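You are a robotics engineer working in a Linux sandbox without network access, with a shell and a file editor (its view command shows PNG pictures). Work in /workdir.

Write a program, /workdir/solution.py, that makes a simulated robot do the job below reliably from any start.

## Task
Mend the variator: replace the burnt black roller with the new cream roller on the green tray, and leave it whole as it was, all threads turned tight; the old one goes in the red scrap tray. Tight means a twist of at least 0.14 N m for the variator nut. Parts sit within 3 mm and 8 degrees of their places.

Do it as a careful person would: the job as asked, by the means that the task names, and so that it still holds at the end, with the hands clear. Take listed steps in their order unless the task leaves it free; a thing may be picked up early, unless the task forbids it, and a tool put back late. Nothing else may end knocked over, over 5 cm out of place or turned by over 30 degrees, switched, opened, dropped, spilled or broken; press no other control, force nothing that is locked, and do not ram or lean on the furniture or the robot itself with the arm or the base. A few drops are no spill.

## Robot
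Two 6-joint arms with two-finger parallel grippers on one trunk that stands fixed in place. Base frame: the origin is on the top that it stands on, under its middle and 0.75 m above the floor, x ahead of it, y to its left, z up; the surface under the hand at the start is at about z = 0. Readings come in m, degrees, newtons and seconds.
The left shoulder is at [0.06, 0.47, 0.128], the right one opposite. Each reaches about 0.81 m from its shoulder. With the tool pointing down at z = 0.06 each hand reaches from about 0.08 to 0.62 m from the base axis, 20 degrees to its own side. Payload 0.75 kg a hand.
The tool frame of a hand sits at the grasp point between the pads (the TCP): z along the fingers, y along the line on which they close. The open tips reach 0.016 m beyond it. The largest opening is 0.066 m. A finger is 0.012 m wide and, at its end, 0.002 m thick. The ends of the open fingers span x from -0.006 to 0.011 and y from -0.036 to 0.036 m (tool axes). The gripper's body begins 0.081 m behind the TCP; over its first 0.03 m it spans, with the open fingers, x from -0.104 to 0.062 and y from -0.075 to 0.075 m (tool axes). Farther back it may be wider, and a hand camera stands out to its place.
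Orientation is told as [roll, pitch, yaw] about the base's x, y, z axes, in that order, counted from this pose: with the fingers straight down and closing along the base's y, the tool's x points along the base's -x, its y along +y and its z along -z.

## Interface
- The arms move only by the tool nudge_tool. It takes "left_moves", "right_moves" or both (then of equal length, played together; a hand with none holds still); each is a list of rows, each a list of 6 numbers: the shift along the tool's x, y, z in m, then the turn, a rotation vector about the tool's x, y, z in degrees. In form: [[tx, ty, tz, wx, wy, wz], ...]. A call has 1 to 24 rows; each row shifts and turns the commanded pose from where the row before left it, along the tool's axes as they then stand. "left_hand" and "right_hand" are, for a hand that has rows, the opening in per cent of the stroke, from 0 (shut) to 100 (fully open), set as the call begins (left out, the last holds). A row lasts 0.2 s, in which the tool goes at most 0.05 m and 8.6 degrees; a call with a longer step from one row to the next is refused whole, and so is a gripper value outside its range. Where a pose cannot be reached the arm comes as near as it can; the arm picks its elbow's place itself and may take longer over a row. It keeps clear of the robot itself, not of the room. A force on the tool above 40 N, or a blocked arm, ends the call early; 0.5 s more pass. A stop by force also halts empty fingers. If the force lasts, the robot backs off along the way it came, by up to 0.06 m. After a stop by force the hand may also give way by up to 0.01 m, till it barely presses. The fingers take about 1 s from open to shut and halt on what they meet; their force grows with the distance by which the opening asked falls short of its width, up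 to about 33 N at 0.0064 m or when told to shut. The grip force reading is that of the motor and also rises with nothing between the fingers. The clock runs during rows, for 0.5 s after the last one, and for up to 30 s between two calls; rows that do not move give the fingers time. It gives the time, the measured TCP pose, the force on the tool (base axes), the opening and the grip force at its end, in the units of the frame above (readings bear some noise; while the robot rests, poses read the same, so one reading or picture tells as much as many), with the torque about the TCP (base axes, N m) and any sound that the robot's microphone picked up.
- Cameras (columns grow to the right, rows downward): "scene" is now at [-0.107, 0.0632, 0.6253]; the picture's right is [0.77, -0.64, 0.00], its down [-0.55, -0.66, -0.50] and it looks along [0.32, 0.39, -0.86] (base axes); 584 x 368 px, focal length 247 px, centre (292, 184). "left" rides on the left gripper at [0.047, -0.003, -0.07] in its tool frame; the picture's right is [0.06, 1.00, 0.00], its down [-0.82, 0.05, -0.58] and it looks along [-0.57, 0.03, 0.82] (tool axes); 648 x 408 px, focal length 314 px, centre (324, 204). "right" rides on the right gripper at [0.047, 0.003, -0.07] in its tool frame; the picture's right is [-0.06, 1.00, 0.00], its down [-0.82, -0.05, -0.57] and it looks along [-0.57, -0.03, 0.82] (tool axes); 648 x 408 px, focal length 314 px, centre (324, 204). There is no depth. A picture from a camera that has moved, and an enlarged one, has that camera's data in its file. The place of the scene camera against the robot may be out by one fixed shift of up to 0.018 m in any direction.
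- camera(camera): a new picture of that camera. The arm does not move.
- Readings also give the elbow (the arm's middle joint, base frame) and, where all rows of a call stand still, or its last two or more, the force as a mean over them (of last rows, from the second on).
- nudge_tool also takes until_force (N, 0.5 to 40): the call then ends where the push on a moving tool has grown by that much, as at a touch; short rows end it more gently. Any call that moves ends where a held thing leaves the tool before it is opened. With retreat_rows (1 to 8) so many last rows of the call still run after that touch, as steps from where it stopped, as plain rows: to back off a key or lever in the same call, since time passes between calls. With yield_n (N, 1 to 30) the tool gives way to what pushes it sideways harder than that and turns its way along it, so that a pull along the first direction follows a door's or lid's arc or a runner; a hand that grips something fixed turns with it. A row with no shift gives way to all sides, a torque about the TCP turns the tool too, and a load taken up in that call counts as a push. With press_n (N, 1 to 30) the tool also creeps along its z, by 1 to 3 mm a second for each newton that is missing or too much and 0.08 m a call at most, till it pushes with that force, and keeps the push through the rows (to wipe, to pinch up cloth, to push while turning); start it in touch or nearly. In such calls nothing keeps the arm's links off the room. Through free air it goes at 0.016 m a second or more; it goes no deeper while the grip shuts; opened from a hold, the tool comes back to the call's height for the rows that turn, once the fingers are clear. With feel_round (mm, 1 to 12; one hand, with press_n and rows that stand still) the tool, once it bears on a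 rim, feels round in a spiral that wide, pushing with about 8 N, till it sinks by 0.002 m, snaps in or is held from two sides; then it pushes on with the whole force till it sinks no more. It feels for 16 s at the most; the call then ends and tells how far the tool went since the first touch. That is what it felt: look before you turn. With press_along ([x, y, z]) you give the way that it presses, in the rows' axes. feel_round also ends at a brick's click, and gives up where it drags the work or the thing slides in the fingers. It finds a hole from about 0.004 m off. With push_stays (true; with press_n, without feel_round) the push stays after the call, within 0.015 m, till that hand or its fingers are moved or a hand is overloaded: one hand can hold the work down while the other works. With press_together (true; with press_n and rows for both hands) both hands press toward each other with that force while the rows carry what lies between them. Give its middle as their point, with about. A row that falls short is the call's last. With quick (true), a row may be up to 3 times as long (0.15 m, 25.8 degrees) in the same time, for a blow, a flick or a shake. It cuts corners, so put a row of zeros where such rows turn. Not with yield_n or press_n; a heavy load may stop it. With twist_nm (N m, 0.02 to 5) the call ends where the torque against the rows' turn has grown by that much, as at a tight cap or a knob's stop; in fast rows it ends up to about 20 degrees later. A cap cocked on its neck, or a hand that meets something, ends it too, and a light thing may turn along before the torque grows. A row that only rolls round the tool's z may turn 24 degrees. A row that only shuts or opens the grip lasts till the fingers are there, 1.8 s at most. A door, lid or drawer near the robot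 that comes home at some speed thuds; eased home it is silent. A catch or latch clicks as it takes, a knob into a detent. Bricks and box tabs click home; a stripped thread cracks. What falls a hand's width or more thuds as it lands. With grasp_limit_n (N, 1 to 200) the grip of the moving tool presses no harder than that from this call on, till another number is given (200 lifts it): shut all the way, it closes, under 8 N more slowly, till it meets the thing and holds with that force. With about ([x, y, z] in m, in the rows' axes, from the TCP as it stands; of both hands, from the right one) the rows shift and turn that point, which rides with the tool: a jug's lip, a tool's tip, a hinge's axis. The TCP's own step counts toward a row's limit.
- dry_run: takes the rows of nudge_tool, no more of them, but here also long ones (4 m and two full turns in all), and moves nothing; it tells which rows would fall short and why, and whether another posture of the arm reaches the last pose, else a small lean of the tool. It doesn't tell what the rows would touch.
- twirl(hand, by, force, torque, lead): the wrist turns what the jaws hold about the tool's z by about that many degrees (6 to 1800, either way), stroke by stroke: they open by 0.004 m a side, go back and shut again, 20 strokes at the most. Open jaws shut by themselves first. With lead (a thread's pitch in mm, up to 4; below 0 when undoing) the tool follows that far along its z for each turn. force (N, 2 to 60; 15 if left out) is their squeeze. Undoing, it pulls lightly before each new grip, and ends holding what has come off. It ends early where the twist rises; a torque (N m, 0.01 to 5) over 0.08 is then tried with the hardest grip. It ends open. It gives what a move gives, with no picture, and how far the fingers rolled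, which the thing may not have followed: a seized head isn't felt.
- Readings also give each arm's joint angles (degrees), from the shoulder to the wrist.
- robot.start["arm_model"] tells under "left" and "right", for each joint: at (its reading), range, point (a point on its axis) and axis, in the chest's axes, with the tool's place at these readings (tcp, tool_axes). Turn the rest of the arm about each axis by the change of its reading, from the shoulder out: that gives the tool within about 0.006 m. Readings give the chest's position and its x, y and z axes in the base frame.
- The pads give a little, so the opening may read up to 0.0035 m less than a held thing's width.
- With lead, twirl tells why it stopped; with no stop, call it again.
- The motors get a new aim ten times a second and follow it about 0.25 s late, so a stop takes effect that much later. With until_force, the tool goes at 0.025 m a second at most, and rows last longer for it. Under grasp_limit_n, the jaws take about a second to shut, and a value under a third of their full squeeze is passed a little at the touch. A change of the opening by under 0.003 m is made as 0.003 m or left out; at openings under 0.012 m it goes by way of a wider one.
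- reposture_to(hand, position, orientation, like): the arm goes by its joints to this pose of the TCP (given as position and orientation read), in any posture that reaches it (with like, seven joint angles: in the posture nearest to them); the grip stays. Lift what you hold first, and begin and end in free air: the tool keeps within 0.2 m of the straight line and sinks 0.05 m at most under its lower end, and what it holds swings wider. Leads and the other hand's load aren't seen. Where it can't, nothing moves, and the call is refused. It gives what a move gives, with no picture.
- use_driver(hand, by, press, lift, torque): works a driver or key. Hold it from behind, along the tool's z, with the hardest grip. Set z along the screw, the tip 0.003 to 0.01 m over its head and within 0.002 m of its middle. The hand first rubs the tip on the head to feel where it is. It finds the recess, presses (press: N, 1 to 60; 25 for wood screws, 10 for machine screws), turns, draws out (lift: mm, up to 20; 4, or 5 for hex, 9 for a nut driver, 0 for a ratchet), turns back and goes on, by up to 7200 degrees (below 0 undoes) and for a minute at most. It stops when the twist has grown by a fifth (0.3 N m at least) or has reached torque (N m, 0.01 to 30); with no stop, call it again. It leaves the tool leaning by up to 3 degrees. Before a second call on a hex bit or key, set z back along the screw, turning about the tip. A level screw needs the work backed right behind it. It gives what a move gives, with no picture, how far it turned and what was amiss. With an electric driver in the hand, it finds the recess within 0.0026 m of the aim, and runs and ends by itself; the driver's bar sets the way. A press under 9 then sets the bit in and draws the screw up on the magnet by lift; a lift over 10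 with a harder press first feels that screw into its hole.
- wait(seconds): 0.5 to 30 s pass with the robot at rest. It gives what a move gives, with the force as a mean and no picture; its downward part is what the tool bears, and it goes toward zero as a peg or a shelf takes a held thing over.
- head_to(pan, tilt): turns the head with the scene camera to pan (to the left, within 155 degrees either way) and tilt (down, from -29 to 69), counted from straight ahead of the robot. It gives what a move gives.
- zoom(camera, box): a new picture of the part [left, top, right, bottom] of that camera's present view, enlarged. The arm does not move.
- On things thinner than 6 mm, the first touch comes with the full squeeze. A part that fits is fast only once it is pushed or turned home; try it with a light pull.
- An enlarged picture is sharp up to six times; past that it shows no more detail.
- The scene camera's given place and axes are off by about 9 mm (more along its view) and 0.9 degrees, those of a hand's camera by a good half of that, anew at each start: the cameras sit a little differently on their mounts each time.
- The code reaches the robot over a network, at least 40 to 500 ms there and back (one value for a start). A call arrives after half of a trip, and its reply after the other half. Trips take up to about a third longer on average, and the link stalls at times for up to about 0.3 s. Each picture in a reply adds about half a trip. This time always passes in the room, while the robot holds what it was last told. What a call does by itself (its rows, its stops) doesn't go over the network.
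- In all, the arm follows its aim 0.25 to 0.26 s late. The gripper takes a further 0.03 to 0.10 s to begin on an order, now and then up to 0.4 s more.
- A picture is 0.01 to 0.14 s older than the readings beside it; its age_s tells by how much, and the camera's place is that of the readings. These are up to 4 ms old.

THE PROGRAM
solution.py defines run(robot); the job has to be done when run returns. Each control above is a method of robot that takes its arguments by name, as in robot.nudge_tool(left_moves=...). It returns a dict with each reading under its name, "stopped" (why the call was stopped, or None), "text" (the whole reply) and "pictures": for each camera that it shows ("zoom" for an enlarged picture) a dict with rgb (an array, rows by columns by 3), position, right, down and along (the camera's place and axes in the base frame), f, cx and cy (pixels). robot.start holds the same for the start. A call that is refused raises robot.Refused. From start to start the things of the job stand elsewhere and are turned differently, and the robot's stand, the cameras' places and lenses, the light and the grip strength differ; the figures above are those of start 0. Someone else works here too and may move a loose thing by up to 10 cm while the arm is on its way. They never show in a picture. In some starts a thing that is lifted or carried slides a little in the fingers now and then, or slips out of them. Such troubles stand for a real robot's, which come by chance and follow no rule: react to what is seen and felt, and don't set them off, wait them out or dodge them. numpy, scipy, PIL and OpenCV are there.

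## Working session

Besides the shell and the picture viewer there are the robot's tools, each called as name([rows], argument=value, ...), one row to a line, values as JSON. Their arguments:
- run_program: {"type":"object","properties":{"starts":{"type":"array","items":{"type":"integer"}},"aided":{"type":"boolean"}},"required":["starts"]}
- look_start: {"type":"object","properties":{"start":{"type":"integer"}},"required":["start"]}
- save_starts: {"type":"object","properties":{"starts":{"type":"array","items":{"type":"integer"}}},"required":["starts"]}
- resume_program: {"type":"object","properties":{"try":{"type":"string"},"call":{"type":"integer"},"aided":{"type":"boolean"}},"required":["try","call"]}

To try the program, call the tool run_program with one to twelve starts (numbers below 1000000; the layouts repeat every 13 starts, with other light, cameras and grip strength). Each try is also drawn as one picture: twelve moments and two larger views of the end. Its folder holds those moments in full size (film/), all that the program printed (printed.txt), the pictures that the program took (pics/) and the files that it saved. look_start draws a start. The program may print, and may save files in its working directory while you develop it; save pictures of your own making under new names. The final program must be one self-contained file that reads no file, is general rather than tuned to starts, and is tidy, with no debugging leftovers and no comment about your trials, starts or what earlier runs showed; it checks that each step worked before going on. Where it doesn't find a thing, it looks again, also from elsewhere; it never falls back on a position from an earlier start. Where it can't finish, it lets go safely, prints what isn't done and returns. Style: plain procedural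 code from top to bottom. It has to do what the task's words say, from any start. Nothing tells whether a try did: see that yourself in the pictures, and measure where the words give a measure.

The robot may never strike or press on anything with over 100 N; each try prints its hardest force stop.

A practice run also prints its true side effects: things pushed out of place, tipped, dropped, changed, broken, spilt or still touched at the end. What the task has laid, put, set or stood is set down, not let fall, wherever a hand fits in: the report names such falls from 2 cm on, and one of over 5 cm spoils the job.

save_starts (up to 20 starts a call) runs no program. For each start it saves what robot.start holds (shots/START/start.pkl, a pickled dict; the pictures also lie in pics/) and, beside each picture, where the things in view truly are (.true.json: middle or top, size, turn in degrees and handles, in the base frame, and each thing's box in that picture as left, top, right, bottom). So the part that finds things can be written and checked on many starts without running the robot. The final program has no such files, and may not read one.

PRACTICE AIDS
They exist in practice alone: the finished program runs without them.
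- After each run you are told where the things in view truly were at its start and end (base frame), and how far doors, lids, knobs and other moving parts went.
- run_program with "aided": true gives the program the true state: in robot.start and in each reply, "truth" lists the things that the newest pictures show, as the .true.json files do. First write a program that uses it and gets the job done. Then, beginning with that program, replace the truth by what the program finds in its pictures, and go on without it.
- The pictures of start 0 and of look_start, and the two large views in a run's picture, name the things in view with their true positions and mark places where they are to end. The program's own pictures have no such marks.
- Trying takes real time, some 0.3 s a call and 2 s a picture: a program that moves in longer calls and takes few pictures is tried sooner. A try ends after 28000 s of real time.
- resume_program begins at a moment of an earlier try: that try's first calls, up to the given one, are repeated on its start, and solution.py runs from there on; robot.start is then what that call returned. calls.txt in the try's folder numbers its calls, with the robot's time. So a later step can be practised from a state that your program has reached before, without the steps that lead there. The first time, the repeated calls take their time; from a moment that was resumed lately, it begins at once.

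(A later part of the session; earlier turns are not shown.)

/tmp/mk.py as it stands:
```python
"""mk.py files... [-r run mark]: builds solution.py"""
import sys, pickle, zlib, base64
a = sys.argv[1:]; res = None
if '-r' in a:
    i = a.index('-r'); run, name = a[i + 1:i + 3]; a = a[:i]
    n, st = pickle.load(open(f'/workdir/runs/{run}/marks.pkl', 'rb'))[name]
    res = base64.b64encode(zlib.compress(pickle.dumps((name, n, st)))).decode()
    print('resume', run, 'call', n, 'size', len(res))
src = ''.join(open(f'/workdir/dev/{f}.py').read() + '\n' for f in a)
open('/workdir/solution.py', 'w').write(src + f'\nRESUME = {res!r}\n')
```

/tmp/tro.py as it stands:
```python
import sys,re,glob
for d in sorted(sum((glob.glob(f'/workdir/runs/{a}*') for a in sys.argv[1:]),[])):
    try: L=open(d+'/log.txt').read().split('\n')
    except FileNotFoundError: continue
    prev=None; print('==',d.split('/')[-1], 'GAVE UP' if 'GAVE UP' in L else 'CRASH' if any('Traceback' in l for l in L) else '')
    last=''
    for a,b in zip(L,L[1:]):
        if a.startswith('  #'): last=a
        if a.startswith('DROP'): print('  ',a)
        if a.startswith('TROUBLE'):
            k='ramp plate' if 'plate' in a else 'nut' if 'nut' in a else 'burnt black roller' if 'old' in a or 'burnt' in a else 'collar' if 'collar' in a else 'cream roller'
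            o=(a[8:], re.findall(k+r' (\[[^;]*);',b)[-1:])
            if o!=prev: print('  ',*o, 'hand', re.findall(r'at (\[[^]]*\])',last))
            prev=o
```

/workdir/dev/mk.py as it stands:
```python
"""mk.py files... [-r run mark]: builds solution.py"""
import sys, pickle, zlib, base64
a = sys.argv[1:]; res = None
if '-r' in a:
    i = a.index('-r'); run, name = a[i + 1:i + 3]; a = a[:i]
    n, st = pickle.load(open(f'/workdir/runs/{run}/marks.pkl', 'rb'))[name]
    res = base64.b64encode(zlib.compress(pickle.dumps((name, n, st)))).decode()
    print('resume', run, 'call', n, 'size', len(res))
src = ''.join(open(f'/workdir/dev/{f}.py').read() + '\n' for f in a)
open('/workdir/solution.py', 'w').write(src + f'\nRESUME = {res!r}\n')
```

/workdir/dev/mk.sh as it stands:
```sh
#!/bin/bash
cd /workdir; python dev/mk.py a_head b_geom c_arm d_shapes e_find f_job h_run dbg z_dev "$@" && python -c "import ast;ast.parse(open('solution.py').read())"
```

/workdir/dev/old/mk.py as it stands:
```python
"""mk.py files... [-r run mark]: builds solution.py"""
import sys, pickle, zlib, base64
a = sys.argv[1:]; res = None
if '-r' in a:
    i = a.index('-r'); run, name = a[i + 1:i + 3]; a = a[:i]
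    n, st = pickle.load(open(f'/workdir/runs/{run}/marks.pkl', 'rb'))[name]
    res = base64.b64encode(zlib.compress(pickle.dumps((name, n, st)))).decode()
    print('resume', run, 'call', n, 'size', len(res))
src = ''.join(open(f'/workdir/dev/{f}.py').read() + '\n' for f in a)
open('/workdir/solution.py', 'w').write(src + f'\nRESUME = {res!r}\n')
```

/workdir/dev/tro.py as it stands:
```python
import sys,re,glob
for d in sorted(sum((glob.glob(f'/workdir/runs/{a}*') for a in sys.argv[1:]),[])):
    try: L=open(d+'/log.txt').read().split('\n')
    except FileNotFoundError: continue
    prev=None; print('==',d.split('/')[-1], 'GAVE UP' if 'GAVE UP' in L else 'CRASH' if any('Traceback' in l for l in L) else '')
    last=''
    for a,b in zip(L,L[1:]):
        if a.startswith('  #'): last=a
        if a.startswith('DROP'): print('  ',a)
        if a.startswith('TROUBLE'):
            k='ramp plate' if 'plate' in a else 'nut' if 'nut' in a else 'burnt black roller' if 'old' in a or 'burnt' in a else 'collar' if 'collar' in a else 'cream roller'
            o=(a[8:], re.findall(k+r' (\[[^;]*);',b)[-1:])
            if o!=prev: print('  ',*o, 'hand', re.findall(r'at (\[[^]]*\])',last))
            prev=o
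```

```bash
cd /workdir && mkdir -p dev/old/v58 && cp dev/{a_head,b_geom,c_arm,d_shapes,e_find,f_job,h_run,i_final}.py dev/old/v58/; dev/mk.sh
```

```text
(no output)
```

run_program(starts=[124,125,126,127,128,129,130,131,132,133,134,135], aided=true)

```text
start 124: the program ran to its end; ended at 568 s after 443 calls; force stops 0; side effects: none; picture: runs/059_start124/film.png
truly, at the start (base frame, m): variator pulley on its stand middle [0.3, 0.346, 0.045], turned -86.0 degrees; cream roller middle [0.225, 0.081, 0.014], turned -166.0 degrees; ramp plate middle [0.3, 0.346, 0.057], turned -86.0 degrees; variator nut middle [0.3, 0.346, 0.08], turned -86.0 degrees; scrap top [0.363, 0.151, 0.004], turned -88.0 degrees; clutch pressure plate middle [0.49, -0.328, 0.017], turned -80.0 degrees; cardboard scrap middle [0.53, -0.541, 0.001], turned -90.0 degrees; blue flat screwdriver middle [0.545, -0.361, 0.009], turned 93.0 degrees; worn brake shoe middle [0.475, -0.31, 0.013], turned 38.0 degrees; emery stick middle [0.394, -0.27, 0.003], turned 8.0 degrees; gear lever middle [0.629, -0.365, 0.026], turned -88.0 degrees; primary gear middle [0.666, -0.446, 0.059], turned -12.0 degrees; starter motor middle [0.661, -0.363, 0.036], turned -117.0 degrees; clutch plate middle [0.618, -0.29, 0.039], turned -72.0 degrees; float bowl middle [0.425, -0.187, 0.018], turned -120.0 degrees; green wire middle [0.461, 0.581, 0.078]
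truly, at the end (base frame, m): variator pulley on its stand middle [0.3, 0.346, 0.045], turned -86.0 degrees; cream roller middle [0.303, 0.311, 0.04], turned -86.0 degrees; cream roller middle [0.332, 0.331, 0.04], turned -26.0 degrees; ramp plate middle [0.3, 0.346, 0.057], turned -85.0 degrees; variator nut middle [0.3, 0.346, 0.08], turned 165.0 degrees; burnt black roller middle [0.363, 0.152, 0.014], turned 1.0 degrees; scrap top [0.363, 0.151, 0.004], turned -88.0 degrees; clutch pressure plate middle [0.49, -0.328, 0.017], turned -80.0 degrees; cardboard scrap middle [0.53, -0.541, 0.001], turned -90.0 degrees; blue flat screwdriver middle [0.545, -0.361, 0.009], turned 93.0 degrees; worn brake shoe middle [0.475, -0.31, 0.013], turned 38.0 degrees; emery stick middle [0.394, -0.27, 0.003], turned 8.0 degrees; gear lever middle [0.629, -0.365, 0.026], turned -88.0 degrees; primary gear middle [0.666, -0.446, 0.059], turned -12.0 degrees; starter motor middle [0.661, -0.363, 0.036], turned -117.0 degrees; clutch plate middle [0.618, -0.29, 0.039], turned -72.0 degrees
truly, parts that move: choke lever turns from 0 (shut) to 45 (open) degrees: -0 at the start, -0 to -0 on the way, -0 at the end; fuel tap lever turns from 0 (shut) to 90 (open) degrees: 0 at the start, 0 to 0 on the way, 0 at the end
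DONE

start 125: the program ran to its end; ended at 575 s after 461 calls; force stops 0; side effects: none; picture: runs/059_start125/film.png
truly, at the start (base frame, m): variator pulley on its stand middle [0.138, 0.31, 0.045], turned -72.0 degrees; cream roller middle [0.19, 0.104, 0.014], turned 167.0 degrees; ramp plate middle [0.138, 0.31, 0.057], turned -72.0 degrees; variator nut middle [0.138, 0.31, 0.08], turned -72.0 degrees; scrap top [0.334, 0.153, 0.004], turned -82.0 degrees; clutch pressure plate middle [0.49, -0.328, 0.017], turned -80.0 degrees; cardboard scrap middle [0.53, -0.541, 0.001], turned -90.0 degrees; blue flat screwdriver middle [0.545, -0.361, 0.009], turned 93.0 degrees; green wire middle [0.461, 0.581, 0.078]; worn brake shoe middle [0.475, -0.31, 0.013], turned 38.0 degrees; emery stick middle [0.394, -0.27, 0.003], turned 8.0 degrees; gear lever middle [0.629, -0.365, 0.026], turned -88.0 degrees; primary gear middle [0.666, -0.446, 0.059], turned -12.0 degrees; starter motor middle [0.661, -0.363, 0.036], turned -117.0 degrees; clutch plate middle [0.618, -0.29, 0.039], turned -72.0 degrees; float bowl middle [0.425, -0.187, 0.018], turned -120.0 degrees
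truly, at the end (base frame, m): variator pulley on its stand middle [0.138, 0.31, 0.045], turned -72.0 degrees; ramp plate middle [0.138, 0.31, 0.057], turned -72.0 degrees; variator nut middle [0.138, 0.31, 0.08], turned -170.0 degrees; burnt black roller middle [0.33, 0.152, 0.014], turned -2.0 degrees; scrap top [0.334, 0.153, 0.004], turned -82.0 degrees; green wire middle [0.461, 0.581, 0.078]; clutch pressure plate middle [0.49, -0.328, 0.017], turned -80.0 degrees; cardboard scrap middle [0.53, -0.541, 0.001], turned -90.0 degrees; blue flat screwdriver middle [0.545, -0.361, 0.009], turned 93.0 degrees; worn brake shoe middle [0.475, -0.31, 0.013], turned 38.0 degrees; emery stick middle [0.394, -0.27, 0.003], turned 8.0 degrees; gear lever middle [0.629, -0.365, 0.026], turned -88.0 degrees; primary gear middle [0.666, -0.446, 0.059], turned -12.0 degrees; starter motor middle [0.661, -0.363, 0.036], turned -117.0 degrees; clutch plate middle [0.618, -0.29, 0.039], turned -72.0 degrees; float bowl middle [0.425, -0.187, 0.018], turned -120.0 degrees
truly, parts that move: choke lever turns from 0 (shut) to 45 (open) degrees: -0 at the start, -0 to -0 on the way, -0 at the end; fuel tap lever turns from 0 (shut) to 90 (open) degrees: 0 at the start, 0 to 0 on the way, 0 at the end
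DONE

start 126: the program ran to its end; ended at 735 s after 451 calls; force stops 0; side effects: none; picture: runs/059_start126/film.png
truly, at the start (base frame, m): variator pulley on its stand middle [0.283, 0.322, 0.045], turned -55.0 degrees; cream roller middle [0.231, 0.112, 0.014], turned -166.0 degrees; ramp plate middle [0.283, 0.322, 0.057], turned -55.0 degrees; variator nut middle [0.283, 0.322, 0.08], turned -55.0 degrees; scrap top [0.354, 0.161, 0.004], turned -90.0 degrees; clutch pressure plate middle [0.49, -0.328, 0.017], turned -80.0 degrees; cardboard scrap middle [0.53, -0.541, 0.001], turned -90.0 degrees; blue flat screwdriver middle [0.545, -0.361, 0.009], turned 93.0 degrees; worn brake shoe middle [0.475, -0.31, 0.013], turned 38.0 degrees; emery stick middle [0.394, -0.27, 0.003], turned 8.0 degrees; gear lever middle [0.629, -0.365, 0.026], turned -88.0 degrees; primary gear middle [0.666, -0.446, 0.059], turned -12.0 degrees; starter motor middle [0.661, -0.363, 0.036], turned -117.0 degrees; clutch plate middle [0.618, -0.29, 0.039], turned -72.0 degrees; float bowl middle [0.425, -0.187, 0.018], turned -120.0 degrees; finned cylinder middle [0.688, -0.445, 0.022], turned 105.0 degrees
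truly, at the end (base frame, m): variator pulley on its stand middle [0.283, 0.322, 0.045], turned -55.0 degrees; cream roller middle [0.304, 0.294, 0.04], turned -55.0 degrees; cream roller middle [0.319, 0.326, 0.04], turned 5.0 degrees; cream roller middle [0.269, 0.29, 0.04], turned 60.0 degrees; ramp plate middle [0.283, 0.323, 0.057], turned -54.0 degrees; spacer collar middle [0.284, 0.322, 0.069], turned -56.0 degrees; variator nut middle [0.283, 0.322, 0.08], turned 166.0 degrees; burnt black roller middle [0.347, 0.161, 0.014], turned 5.0 degrees; scrap top [0.354, 0.161, 0.004], turned -90.0 degrees; clutch pressure plate middle [0.49, -0.328, 0.017], turned -80.0 degrees; cardboard scrap middle [0.53, -0.541, 0.001], turned -90.0 degrees; blue flat screwdriver middle [0.545, -0.361, 0.009], turned 93.0 degrees; worn brake shoe middle [0.475, -0.31, 0.013], turned 38.0 degrees; emery stick middle [0.394, -0.27, 0.003], turned 8.0 degrees; gear lever middle [0.629, -0.365, 0.026], turned -88.0 degrees; primary gear middle [0.666, -0.446, 0.059], turned -12.0 degrees
truly, parts that move: fuel tap lever turns from 0 (shut) to 90 (open) degrees: 0 at the start, 0 to 0 on the way, 0 at the end; choke lever turns from 0 (shut) to 45 (open) degrees: -0 at the start, -0 to -0 on the way, -0 at the end
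DONE

start 127: the program ran to its end; ended at 636 s after 450 calls; force stops 0; side effects: none; picture: runs/059_start127/film.png
truly, at the start (base frame, m): variator pulley on its stand middle [0.18, 0.317, 0.045], turned -77.0 degrees; cream roller middle [0.208, 0.111, 0.014], turned -165.0 degrees; ramp plate middle [0.18, 0.317, 0.057], turned -77.0 degrees; variator nut middle [0.18, 0.317, 0.08], turned -77.0 degrees; scrap top [0.325, 0.141, 0.004], turned 177.0 degrees; clutch pressure plate middle [0.49, -0.328, 0.017], turned -80.0 degrees; cardboard scrap middle [0.53, -0.541, 0.001], turned -90.0 degrees; blue flat screwdriver middle [0.545, -0.361, 0.009], turned 93.0 degrees; worn brake shoe middle [0.475, -0.31, 0.013], turned 38.0 degrees; emery stick middle [0.394, -0.27, 0.003], turned 8.0 degrees; gear lever middle [0.629, -0.365, 0.026], turned -88.0 degrees; primary gear middle [0.666, -0.446, 0.059], turned -12.0 degrees; green wire middle [0.461, 0.581, 0.078]; starter motor middle [0.661, -0.363, 0.036], turned -117.0 degrees; clutch plate middle [0.618, -0.29, 0.039], turned -72.0 degrees; float bowl middle [0.425, -0.187, 0.018], turned -120.0 degrees
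truly, at the end (base frame, m): variator pulley on its stand middle [0.18, 0.317, 0.045], turned -77.0 degrees; ramp plate middle [0.18, 0.317, 0.057], turned -77.0 degrees; variator nut middle [0.18, 0.317, 0.08], turned 136.0 degrees; burnt black roller middle [0.323, 0.138, 0.014], turned 0.0 degrees; scrap top [0.325, 0.141, 0.004], turned 177.0 degrees; clutch pressure plate middle [0.49, -0.328, 0.017], turned -80.0 degrees; cardboard scrap middle [0.53, -0.541, 0.001], turned -90.0 degrees; blue flat screwdriver middle [0.545, -0.361, 0.009], turned 93.0 degrees; worn brake shoe middle [0.475, -0.31, 0.013], turned 38.0 degrees; emery stick middle [0.394, -0.27, 0.003], turned 8.0 degrees; gear lever middle [0.629, -0.365, 0.026], turned -88.0 degrees; green wire middle [0.461, 0.581, 0.078]; primary gear middle [0.666, -0.446, 0.059], turned -12.0 degrees; starter motor middle [0.661, -0.363, 0.036], turned -117.0 degrees; clutch plate middle [0.618, -0.29, 0.039], turned -72.0 degrees; float bowl middle [0.425, -0.187, 0.018], turned -120.0 degrees
truly, parts that move: choke lever turns from 0 (shut) to 45 (open) degrees: -0 at the start, -0 to -0 on the way, -0 at the end; fuel tap lever turns from 0 (shut) to 90 (open) degrees: 0 at the start, 0 to 0 on the way, 0 at the end
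DONE

start 128: the program ran to its end; ended at 599 s after 455 calls; force stops 0; side effects: none; picture: runs/059_start128/film.png
truly, at the start (base frame, m): variator pulley on its stand middle [0.202, 0.303, 0.045], turned -103.0 degrees; cream roller middle [0.23, 0.087, 0.014], turned -168.0 degrees; ramp plate middle [0.202, 0.303, 0.057], turned -103.0 degrees; variator nut middle [0.202, 0.303, 0.08], turned -103.0 degrees; scrap top [0.353, 0.156, 0.004], turned -97.0 degrees; clutch pressure plate middle [0.49, -0.328, 0.017], turned -80.0 degrees; cardboard scrap middle [0.53, -0.541, 0.001], turned -90.0 degrees; blue flat screwdriver middle [0.545, -0.361, 0.009], turned 93.0 degrees; worn brake shoe middle [0.475, -0.31, 0.013], turned 38.0 degrees; emery stick middle [0.394, -0.27, 0.003], turned 8.0 degrees; green wire middle [0.461, 0.581, 0.078]; gear lever middle [0.629, -0.365, 0.026], turned -88.0 degrees; primary gear middle [0.666, -0.446, 0.059], turned -12.0 degrees; steel brake shoe middle [0.517, 0.22, 0.051], turned 45.0 degrees; starter motor middle [0.661, -0.363, 0.036], turned -117.0 degrees; clutch plate middle [0.618, -0.29, 0.039], turned -72.0 degrees
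truly, at the end (base frame, m): variator pulley on its stand middle [0.202, 0.303, 0.045], turned -103.0 degrees; ramp plate middle [0.202, 0.304, 0.057], turned -104.0 degrees; variator nut middle [0.202, 0.303, 0.08], turned 137.0 degrees; burnt black roller middle [0.35, 0.154, 0.014], turned -4.0 degrees; scrap top [0.353, 0.156, 0.004], turned -97.0 degrees; clutch pressure plate middle [0.49, -0.328, 0.017], turned -80.0 degrees; cardboard scrap middle [0.53, -0.541, 0.001], turned -90.0 degrees; blue flat screwdriver middle [0.545, -0.361, 0.009], turned 93.0 degrees; worn brake shoe middle [0.475, -0.31, 0.013], turned 38.0 degrees; green wire middle [0.461, 0.581, 0.078]; emery stick middle [0.394, -0.27, 0.003], turned 8.0 degrees; gear lever middle [0.629, -0.365, 0.026], turned -88.0 degrees; primary gear middle [0.666, -0.446, 0.059], turned -12.0 degrees; steel brake shoe middle [0.517, 0.22, 0.051], turned 45.0 degrees; starter motor middle [0.661, -0.363, 0.036], turned -117.0 degrees; clutch plate middle [0.618, -0.29, 0.039], turned -72.0 degrees
truly, parts that move: fuel tap lever turns from 0 (shut) to 90 (open) degrees: 0 at the start, 0 to 0 on the way, 0 at the end; choke lever turns from 0 (shut) to 45 (open) degrees: -0 at the start, -0 to -0 on the way, -0 at the end
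DONE

start 129: the program ran to its end; ended at 1847 s after 1588 calls; force stops 0; side effects: none; picture: runs/059_start129/film.png
truly, at the start (base frame, m): variator pulley on its stand middle [0.208, 0.314, 0.045], turned -40.0 degrees; cream roller middle [0.219, 0.117, 0.014], turned -151.0 degrees; ramp plate middle [0.208, 0.314, 0.057], turned -40.0 degrees; variator nut middle [0.208, 0.314, 0.08], turned -40.0 degrees; scrap top [0.357, 0.148, 0.004], turned -80.0 degrees; clutch pressure plate middle [0.49, -0.328, 0.017], turned -80.0 degrees; cardboard scrap middle [0.53, -0.541, 0.001], turned -90.0 degrees; blue flat screwdriver middle [0.545, -0.361, 0.009], turned 93.0 degrees; worn brake shoe middle [0.475, -0.31, 0.013], turned 38.0 degrees; emery stick middle [0.394, -0.27, 0.003], turned 8.0 degrees; green wire middle [0.461, 0.581, 0.078]; gear lever middle [0.629, -0.365, 0.026], turned -88.0 degrees; primary gear middle [0.666, -0.446, 0.059], turned -12.0 degrees; starter motor middle [0.661, -0.363, 0.036], turned -117.0 degrees; clutch plate middle [0.618, -0.29, 0.039], turned -72.0 degrees; steel brake shoe middle [0.517, 0.22, 0.051], turned 45.0 degrees
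truly, at the end (base frame, m): variator pulley on its stand middle [0.208, 0.314, 0.045], turned -40.0 degrees; cream roller middle [0.219, 0.117, 0.014], turned -151.0 degrees; ramp plate middle [0.208, 0.314, 0.057], turned -40.0 degrees; spacer collar middle [0.207, 0.314, 0.069], turned -39.0 degrees; variator nut middle [0.219, 0.339, 0.064], turned 170.0 degrees; burnt black roller middle [0.201, 0.279, 0.04], turned -100.0 degrees; scrap top [0.357, 0.148, 0.004], turned -80.0 degrees; clutch pressure plate middle [0.49, -0.328, 0.017], turned -80.0 degrees; cardboard scrap middle [0.53, -0.541, 0.001], turned -90.0 degrees; blue flat screwdriver middle [0.545, -0.361, 0.009], turned 93.0 degrees; worn brake shoe middle [0.475, -0.31, 0.013], turned 38.0 degrees; emery stick middle [0.394, -0.27, 0.003], turned 8.0 degrees; green wire middle [0.461, 0.581, 0.078]; gear lever middle [0.629, -0.365, 0.026], turned -88.0 degrees; primary gear middle [0.666, -0.446, 0.059], turned -12.0 degrees; starter motor middle [0.661, -0.363, 0.036], turned -117.0 degrees
truly, parts that move: fuel tap lever turns from 0 (shut) to 90 (open) degrees: 0 at the start, 0 to 0 on the way, 0 at the end; choke lever turns from 0 (shut) to 45 (open) degrees: -0 at the start, -0 to -0 on the way, -0 at the end; idle screw turns from 0 (shut) to 1440 (open) degrees: -0 at the start, -0 to -0 on the way, -0 at the end; air screw turns from 0 (shut) to 1440 (open) degrees: -0 at the start, -0 to -0 on the way, -0 at the end
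Could not take off the nut yet: the nut slipped out of the fingers
Could not take off the nut yet: the nut is nowhere to be seen
Could not take off the nut yet: the nut is nowhere to be seen
Could not take off the nut yet: the nut is nowhere to be seen
Could not take off the nut yet: the nut is nowhere to be seen
Could not take off the nut yet: the nut is nowhere to be seen
Could not take off the nut yet: the nut is nowhere to be seen
GAVE UP

start 130: the program ran to its end; ended at 636 s after 456 calls; force stops 0; side effects: none; picture: runs/059_start130/film.png
truly, at the start (base frame, m): variator pulley on its stand middle [0.315, 0.287, 0.045], turned -69.0 degrees; cream roller middle [0.209, 0.096, 0.014], turned -172.0 degrees; ramp plate middle [0.315, 0.287, 0.057], turned -69.0 degrees; variator nut middle [0.315, 0.287, 0.08], turned -69.0 degrees; scrap top [0.326, 0.139, 0.004], turned -93.0 degrees; clutch pressure plate middle [0.49, -0.328, 0.017], turned -80.0 degrees; cardboard scrap middle [0.53, -0.541, 0.001], turned -90.0 degrees; blue flat screwdriver middle [0.545, -0.361, 0.009], turned 93.0 degrees; worn brake shoe middle [0.475, -0.31, 0.013], turned 38.0 degrees; emery stick middle [0.394, -0.27, 0.003], turned 8.0 degrees; gear lever middle [0.629, -0.365, 0.026], turned -88.0 degrees; primary gear middle [0.666, -0.446, 0.059], turned -12.0 degrees; starter motor middle [0.661, -0.363, 0.036], turned -117.0 degrees; clutch plate middle [0.618, -0.29, 0.039], turned -72.0 degrees; float bowl middle [0.425, -0.187, 0.018], turned -120.0 degrees; finned cylinder middle [0.688, -0.445, 0.022], turned 105.0 degrees
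truly, at the end (base frame, m): variator pulley on its stand middle [0.315, 0.287, 0.045], turned -69.0 degrees; cream roller middle [0.327, 0.254, 0.04], turned -69.0 degrees; cream roller middle [0.35, 0.281, 0.04], turned -9.0 degrees; cream roller middle [0.292, 0.259, 0.04], turned 45.0 degrees; ramp plate middle [0.315, 0.287, 0.057], turned -69.0 degrees; spacer collar middle [0.315, 0.287, 0.069], turned -69.0 degrees; variator nut middle [0.315, 0.287, 0.08], turned 163.0 degrees; burnt black roller middle [0.32, 0.138, 0.014], turned 1.0 degrees; scrap top [0.326, 0.139, 0.004], turned -93.0 degrees; clutch pressure plate middle [0.49, -0.328, 0.017], turned -80.0 degrees; cardboard scrap middle [0.53, -0.541, 0.001], turned -90.0 degrees; blue flat screwdriver middle [0.545, -0.361, 0.009], turned 93.0 degrees; worn brake shoe middle [0.475, -0.31, 0.013], turned 38.0 degrees; emery stick middle [0.394, -0.27, 0.003], turned 8.0 degrees; gear lever middle [0.629, -0.365, 0.026], turned -88.0 degrees; primary gear middle [0.666, -0.446, 0.059], turned -12.0 degrees
truly, parts that move: fuel tap lever turns from 0 (shut) to 90 (open) degrees: 0 at the start, 0 to 0 on the way, 0 at the end
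DONE

start 131: the program ran to its end; ended at 579 s after 449 calls; force stops 0; side effects: none; picture: runs/059_start131/film.png
truly, at the start (base frame, m): variator pulley on its stand middle [0.305, 0.31, 0.045], turned -86.0 degrees; cream roller middle [0.207, 0.102, 0.014], turned 156.0 degrees; ramp plate middle [0.305, 0.31, 0.057], turned -86.0 degrees; spacer collar middle [0.305, 0.31, 0.069], turned -86.0 degrees; variator nut middle [0.305, 0.31, 0.08], turned -86.0 degrees; scrap top [0.359, 0.154, 0.004], turned -173.0 degrees; clutch pressure plate middle [0.49, -0.328, 0.017], turned -80.0 degrees; cardboard scrap middle [0.53, -0.541, 0.001], turned -90.0 degrees; blue flat screwdriver middle [0.545, -0.361, 0.009], turned 93.0 degrees; worn brake shoe middle [0.475, -0.31, 0.013], turned 38.0 degrees; emery stick middle [0.394, -0.27, 0.003], turned 8.0 degrees; gear lever middle [0.629, -0.365, 0.026], turned -88.0 degrees; primary gear middle [0.666, -0.446, 0.059], turned -12.0 degrees; starter motor middle [0.661, -0.363, 0.036], turned -117.0 degrees; clutch plate middle [0.618, -0.29, 0.039], turned -72.0 degrees; float bowl middle [0.425, -0.187, 0.018], turned -120.0 degrees
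truly, at the end (base frame, m): variator pulley on its stand middle [0.305, 0.31, 0.045], turned -86.0 degrees; cream roller middle [0.334, 0.33, 0.04], turned 34.0 degrees; ramp plate middle [0.305, 0.31, 0.057], turned -86.0 degrees; spacer collar middle [0.305, 0.31, 0.069], turned -86.0 degrees; variator nut middle [0.305, 0.31, 0.08], turned 159.0 degrees; burnt black roller middle [0.352, 0.154, 0.014], turned -2.0 degrees; scrap top [0.359, 0.154, 0.004], turned -173.0 degrees; clutch pressure plate middle [0.49, -0.328, 0.017], turned -80.0 degrees; cardboard scrap middle [0.53, -0.541, 0.001], turned -90.0 degrees; blue flat screwdriver middle [0.545, -0.361, 0.009], turned 93.0 degrees; worn brake shoe middle [0.475, -0.31, 0.013], turned 38.0 degrees; emery stick middle [0.394, -0.27, 0.003], turned 8.0 degrees; gear lever middle [0.629, -0.365, 0.026], turned -88.0 degrees; primary gear middle [0.666, -0.446, 0.059], turned -12.0 degrees; starter motor middle [0.661, -0.363, 0.036], turned -117.0 degrees; clutch plate middle [0.618, -0.29, 0.039], turned -72.0 degrees
truly, parts that move: choke lever turns from 0 (shut) to 45 (open) degrees: -0 at the start, -0 to -0 on the way, -0 at the end; fuel tap lever turns from 0 (shut) to 90 (open) degrees: 0 at the start, 0 to 0 on the way, 0 at the end
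DONE

start 132: the program ran to its end; ended at 555 s after 447 calls; force stops 0; side effects: none; picture: runs/059_start132/film.png
truly, at the start (base frame, m): variator pulley on its stand middle [0.29, 0.28, 0.045], turned -89.0 degrees; cream roller middle [0.208, 0.126, 0.014], turned -155.0 degrees; ramp plate middle [0.29, 0.28, 0.057], turned -89.0 degrees; variator nut middle [0.29, 0.28, 0.08], turned -89.0 degrees; scrap top [0.351, 0.14, 0.004], turned 97.0 degrees; clutch pressure plate middle [0.49, -0.328, 0.017], turned -80.0 degrees; cardboard scrap middle [0.53, -0.541, 0.001], turned -90.0 degrees; blue flat screwdriver middle [0.545, -0.361, 0.009], turned 93.0 degrees; worn brake shoe middle [0.475, -0.31, 0.013], turned 38.0 degrees; emery stick middle [0.394, -0.27, 0.003], turned 8.0 degrees; gear lever middle [0.629, -0.365, 0.026], turned -88.0 degrees; primary gear middle [0.666, -0.446, 0.059], turned -12.0 degrees; starter motor middle [0.661, -0.363, 0.036], turned -117.0 degrees; clutch plate middle [0.618, -0.29, 0.039], turned -72.0 degrees; float bowl middle [0.425, -0.187, 0.018], turned -120.0 degrees; finned cylinder middle [0.688, -0.445, 0.022], turned 105.0 degrees
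truly, at the end (base frame, m): variator pulley on its stand middle [0.29, 0.28, 0.045], turned -89.0 degrees; cream roller middle [0.32, 0.298, 0.04], turned 31.0 degrees; ramp plate middle [0.29, 0.28, 0.057], turned -88.0 degrees; spacer collar middle [0.29, 0.28, 0.069], turned -90.0 degrees; variator nut middle [0.29, 0.28, 0.08], turned 154.0 degrees; burnt black roller middle [0.343, 0.141, 0.014], turned 1.0 degrees; scrap top [0.351, 0.14, 0.004], turned 97.0 degrees; clutch pressure plate middle [0.49, -0.328, 0.017], turned -80.0 degrees; cardboard scrap middle [0.53, -0.541, 0.001], turned -90.0 degrees; blue flat screwdriver middle [0.545, -0.361, 0.009], turned 93.0 degrees; worn brake shoe middle [0.475, -0.31, 0.013], turned 38.0 degrees; emery stick middle [0.394, -0.27, 0.003], turned 8.0 degrees; gear lever middle [0.629, -0.365, 0.026], turned -88.0 degrees; primary gear middle [0.666, -0.446, 0.059], turned -12.0 degrees; starter motor middle [0.661, -0.363, 0.036], turned -117.0 degrees; clutch plate middle [0.618, -0.29, 0.039], turned -72.0 degrees
truly, parts that move: fuel tap lever turns from 0 (shut) to 90 (open) degrees: 0 at the start, 0 to 0 on the way, 0 at the end; choke lever turns from 0 (shut) to 45 (open) degrees: -0 at the start, -0 to -0 on the way, -0 at the end
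DONE

start 133: the program ran to its end; ended at 702 s after 452 calls; force stops 0; side effects: none; picture: runs/059_start133/film.png
truly, at the start (base frame, m): variator pulley on its stand middle [0.159, 0.274, 0.045], turned -101.0 degrees; cream roller middle [0.204, 0.113, 0.014], turned -159.0 degrees; ramp plate middle [0.159, 0.274, 0.057], turned -101.0 degrees; variator nut middle [0.159, 0.274, 0.08], turned -101.0 degrees; scrap top [0.337, 0.14, 0.004], turned -101.0 degrees; clutch pressure plate middle [0.49, -0.328, 0.017], turned -80.0 degrees; cardboard scrap middle [0.53, -0.541, 0.001], turned -90.0 degrees; blue flat screwdriver middle [0.545, -0.361, 0.009], turned 93.0 degrees; worn brake shoe middle [0.475, -0.31, 0.013], turned 38.0 degrees; emery stick middle [0.394, -0.27, 0.003], turned 8.0 degrees; gear lever middle [0.629, -0.365, 0.026], turned -88.0 degrees; primary gear middle [0.666, -0.446, 0.059], turned -12.0 degrees; starter motor middle [0.661, -0.363, 0.036], turned -117.0 degrees; clutch plate middle [0.618, -0.29, 0.039], turned -72.0 degrees; float bowl middle [0.425, -0.187, 0.018], turned -120.0 degrees; finned cylinder middle [0.688, -0.445, 0.022], turned 105.0 degrees
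truly, at the end (base frame, m): variator pulley on its stand middle [0.159, 0.274, 0.045], turned -101.0 degrees; ramp plate middle [0.159, 0.274, 0.057], turned -101.0 degrees; spacer collar middle [0.159, 0.274, 0.069], turned -100.0 degrees; variator nut middle [0.159, 0.274, 0.08], turned 134.0 degrees; burnt black roller middle [0.33, 0.137, 0.014], turned 3.0 degrees; scrap top [0.337, 0.14, 0.004], turned -101.0 degrees; clutch pressure plate middle [0.49, -0.328, 0.017], turned -80.0 degrees; cardboard scrap middle [0.53, -0.541, 0.001], turned -90.0 degrees; blue flat screwdriver middle [0.545, -0.361, 0.009], turned 93.0 degrees; worn brake shoe middle [0.475, -0.31, 0.013], turned 38.0 degrees; emery stick middle [0.394, -0.27, 0.003], turned 8.0 degrees; gear lever middle [0.629, -0.365, 0.026], turned -88.0 degrees; primary gear middle [0.666, -0.446, 0.059], turned -12.0 degrees; starter motor middle [0.661, -0.363, 0.036], turned -117.0 degrees; clutch plate middle [0.618, -0.29, 0.039], turned -72.0 degrees; float bowl middle [0.425, -0.187, 0.018], turned -120.0 degrees
truly, parts that move: choke lever turns from 0 (shut) to 45 (open) degrees: -0 at the start, -0 to -0 on the way, -0 at the end; fuel tap lever turns from 0 (shut) to 90 (open) degrees: 0 at the start, 0 to 0 on the way, 0 at the end
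DONE

start 134: the program ran to its end; ended at 655 s after 453 calls; force stops 0; side effects: none; picture: runs/059_start134/film.png
truly, at the start (base frame, m): variator pulley on its stand middle [0.253, 0.335, 0.045], turned -36.0 degrees; cream roller middle [0.213, 0.112, 0.014], turned 148.0 degrees; ramp plate middle [0.253, 0.335, 0.057], turned -36.0 degrees; variator nut middle [0.253, 0.335, 0.08], turned -36.0 degrees; scrap top [0.352, 0.177, 0.004], turned -77.0 degrees; clutch pressure plate middle [0.49, -0.328, 0.017], turned -80.0 degrees; cardboard scrap middle [0.53, -0.541, 0.001], turned -90.0 degrees; blue flat screwdriver middle [0.545, -0.361, 0.009], turned 93.0 degrees; worn brake shoe middle [0.475, -0.31, 0.013], turned 38.0 degrees; emery stick middle [0.394, -0.27, 0.003], turned 8.0 degrees; gear lever middle [0.629, -0.365, 0.026], turned -88.0 degrees; primary gear middle [0.666, -0.446, 0.059], turned -12.0 degrees; green wire middle [0.461, 0.581, 0.078]; starter motor middle [0.661, -0.363, 0.036], turned -117.0 degrees; clutch plate middle [0.618, -0.29, 0.039], turned -72.0 degrees; float bowl middle [0.425, -0.187, 0.018], turned -120.0 degrees
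truly, at the end (base frame, m): variator pulley on its stand middle [0.253, 0.335, 0.045], turned -36.0 degrees; ramp plate middle [0.253, 0.335, 0.057], turned -36.0 degrees; variator nut middle [0.253, 0.335, 0.08], turned -146.0 degrees; burnt black roller middle [0.343, 0.177, 0.014], turned 1.0 degrees; scrap top [0.352, 0.177, 0.004], turned -77.0 degrees; clutch pressure plate middle [0.49, -0.328, 0.017], turned -80.0 degrees; cardboard scrap middle [0.53, -0.541, 0.001], turned -90.0 degrees; blue flat screwdriver middle [0.545, -0.361, 0.009], turned 93.0 degrees; worn brake shoe middle [0.475, -0.31, 0.013], turned 38.0 degrees; emery stick middle [0.394, -0.27, 0.003], turned 8.0 degrees; gear lever middle [0.629, -0.365, 0.026], turned -88.0 degrees; green wire middle [0.461, 0.581, 0.078]; primary gear middle [0.666, -0.446, 0.059], turned -12.0 degrees; starter motor middle [0.661, -0.363, 0.036], turned -117.0 degrees; clutch plate middle [0.618, -0.29, 0.039], turned -72.0 degrees; steel brake shoe middle [0.517, 0.22, 0.051], turned 45.0 degrees
truly, parts that move: choke lever turns from 0 (shut) to 45 (open) degrees: -0 at the start, -0 to -0 on the way, -0 at the end; fuel tap lever turns from 0 (shut) to 90 (open) degrees: 0 at the start, 0 to 0 on the way, 0 at the end
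DONE

start 135: the program ran to its end; ended at 603 s after 451 calls; force stops 0; side effects: none; picture: runs/059_start135/film.png
truly, at the start (base frame, m): variator pulley on its stand middle [0.224, 0.309, 0.045], turned -53.0 degrees; cream roller middle [0.223, 0.099, 0.014], turned -163.0 degrees; ramp plate middle [0.224, 0.309, 0.057], turned -53.0 degrees; variator nut middle [0.224, 0.309, 0.08], turned -53.0 degrees; scrap top [0.334, 0.145, 0.004], turned -89.0 degrees; clutch pressure plate middle [0.49, -0.328, 0.017], turned -80.0 degrees; cardboard scrap middle [0.53, -0.541, 0.001], turned -90.0 degrees; blue flat screwdriver middle [0.545, -0.361, 0.009], turned 93.0 degrees; worn brake shoe middle [0.475, -0.31, 0.013], turned 38.0 degrees; emery stick middle [0.394, -0.27, 0.003], turned 8.0 degrees; gear lever middle [0.629, -0.365, 0.026], turned -88.0 degrees; primary gear middle [0.666, -0.446, 0.059], turned -12.0 degrees; starter motor middle [0.661, -0.363, 0.036], turned -117.0 degrees; clutch plate middle [0.618, -0.29, 0.039], turned -72.0 degrees; float bowl middle [0.425, -0.187, 0.018], turned -120.0 degrees; finned cylinder middle [0.688, -0.445, 0.022], turned 105.0 degrees
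truly, at the end (base frame, m): variator pulley on its stand middle [0.224, 0.309, 0.045], turned -53.0 degrees; cream roller middle [0.238, 0.342, 0.04], turned 67.0 degrees; ramp plate middle [0.224, 0.309, 0.057], turned -54.0 degrees; variator nut middle [0.224, 0.309, 0.08], turned -149.0 degrees; burnt black roller middle [0.324, 0.143, 0.014], turned -1.0 degrees; scrap top [0.334, 0.145, 0.004], turned -89.0 degrees; clutch pressure plate middle [0.49, -0.328, 0.017], turned -80.0 degrees; cardboard scrap middle [0.53, -0.541, 0.001], turned -90.0 degrees; blue flat screwdriver middle [0.545, -0.361, 0.009], turned 93.0 degrees; worn brake shoe middle [0.475, -0.31, 0.013], turned 38.0 degrees; emery stick middle [0.394, -0.27, 0.003], turned 8.0 degrees; gear lever middle [0.629, -0.365, 0.026], turned -88.0 degrees; primary gear middle [0.666, -0.446, 0.059], turned -12.0 degrees; starter motor middle [0.661, -0.363, 0.036], turned -117.0 degrees; clutch plate middle [0.618, -0.29, 0.039], turned -72.0 degrees; float bowl middle [0.425, -0.187, 0.018], turned -120.0 degrees
truly, parts that move: choke lever turns from 0 (shut) to 45 (open) degrees: -0 at the start, -0 to -0 on the way, -0 at the end; fuel tap lever turns from 0 (shut) to 90 (open) degrees: 0 at the start, 0 to 0 on the way, 0 at the end
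DONE
```

```bash
cd /workdir && python dev/tro.py 059
```

```text
== 059_start124 
== 059_start125 
== 059_start126 
== 059_start127 
== 059_start128 
== 059_start129 GAVE UP
   take off the nut the nut slipped out of the fingers ['[219.0, 339.0, 64.0] 170.0 28'] hand ['[220.0, 337.7, 104.3]']
   take off the nut the nut is nowhere to be seen ['[219.0, 339.0, 64.0] 170.0 28'] hand ['[52.6, 105.8, 135.3]']
   take off the nut the nut is nowhere to be seen [] hand ['[172.1, 160.1, 144.3]']
== 059_start130 
== 059_start131 
== 059_start132 
== 059_start133 
== 059_start134 
== 059_start135 
```

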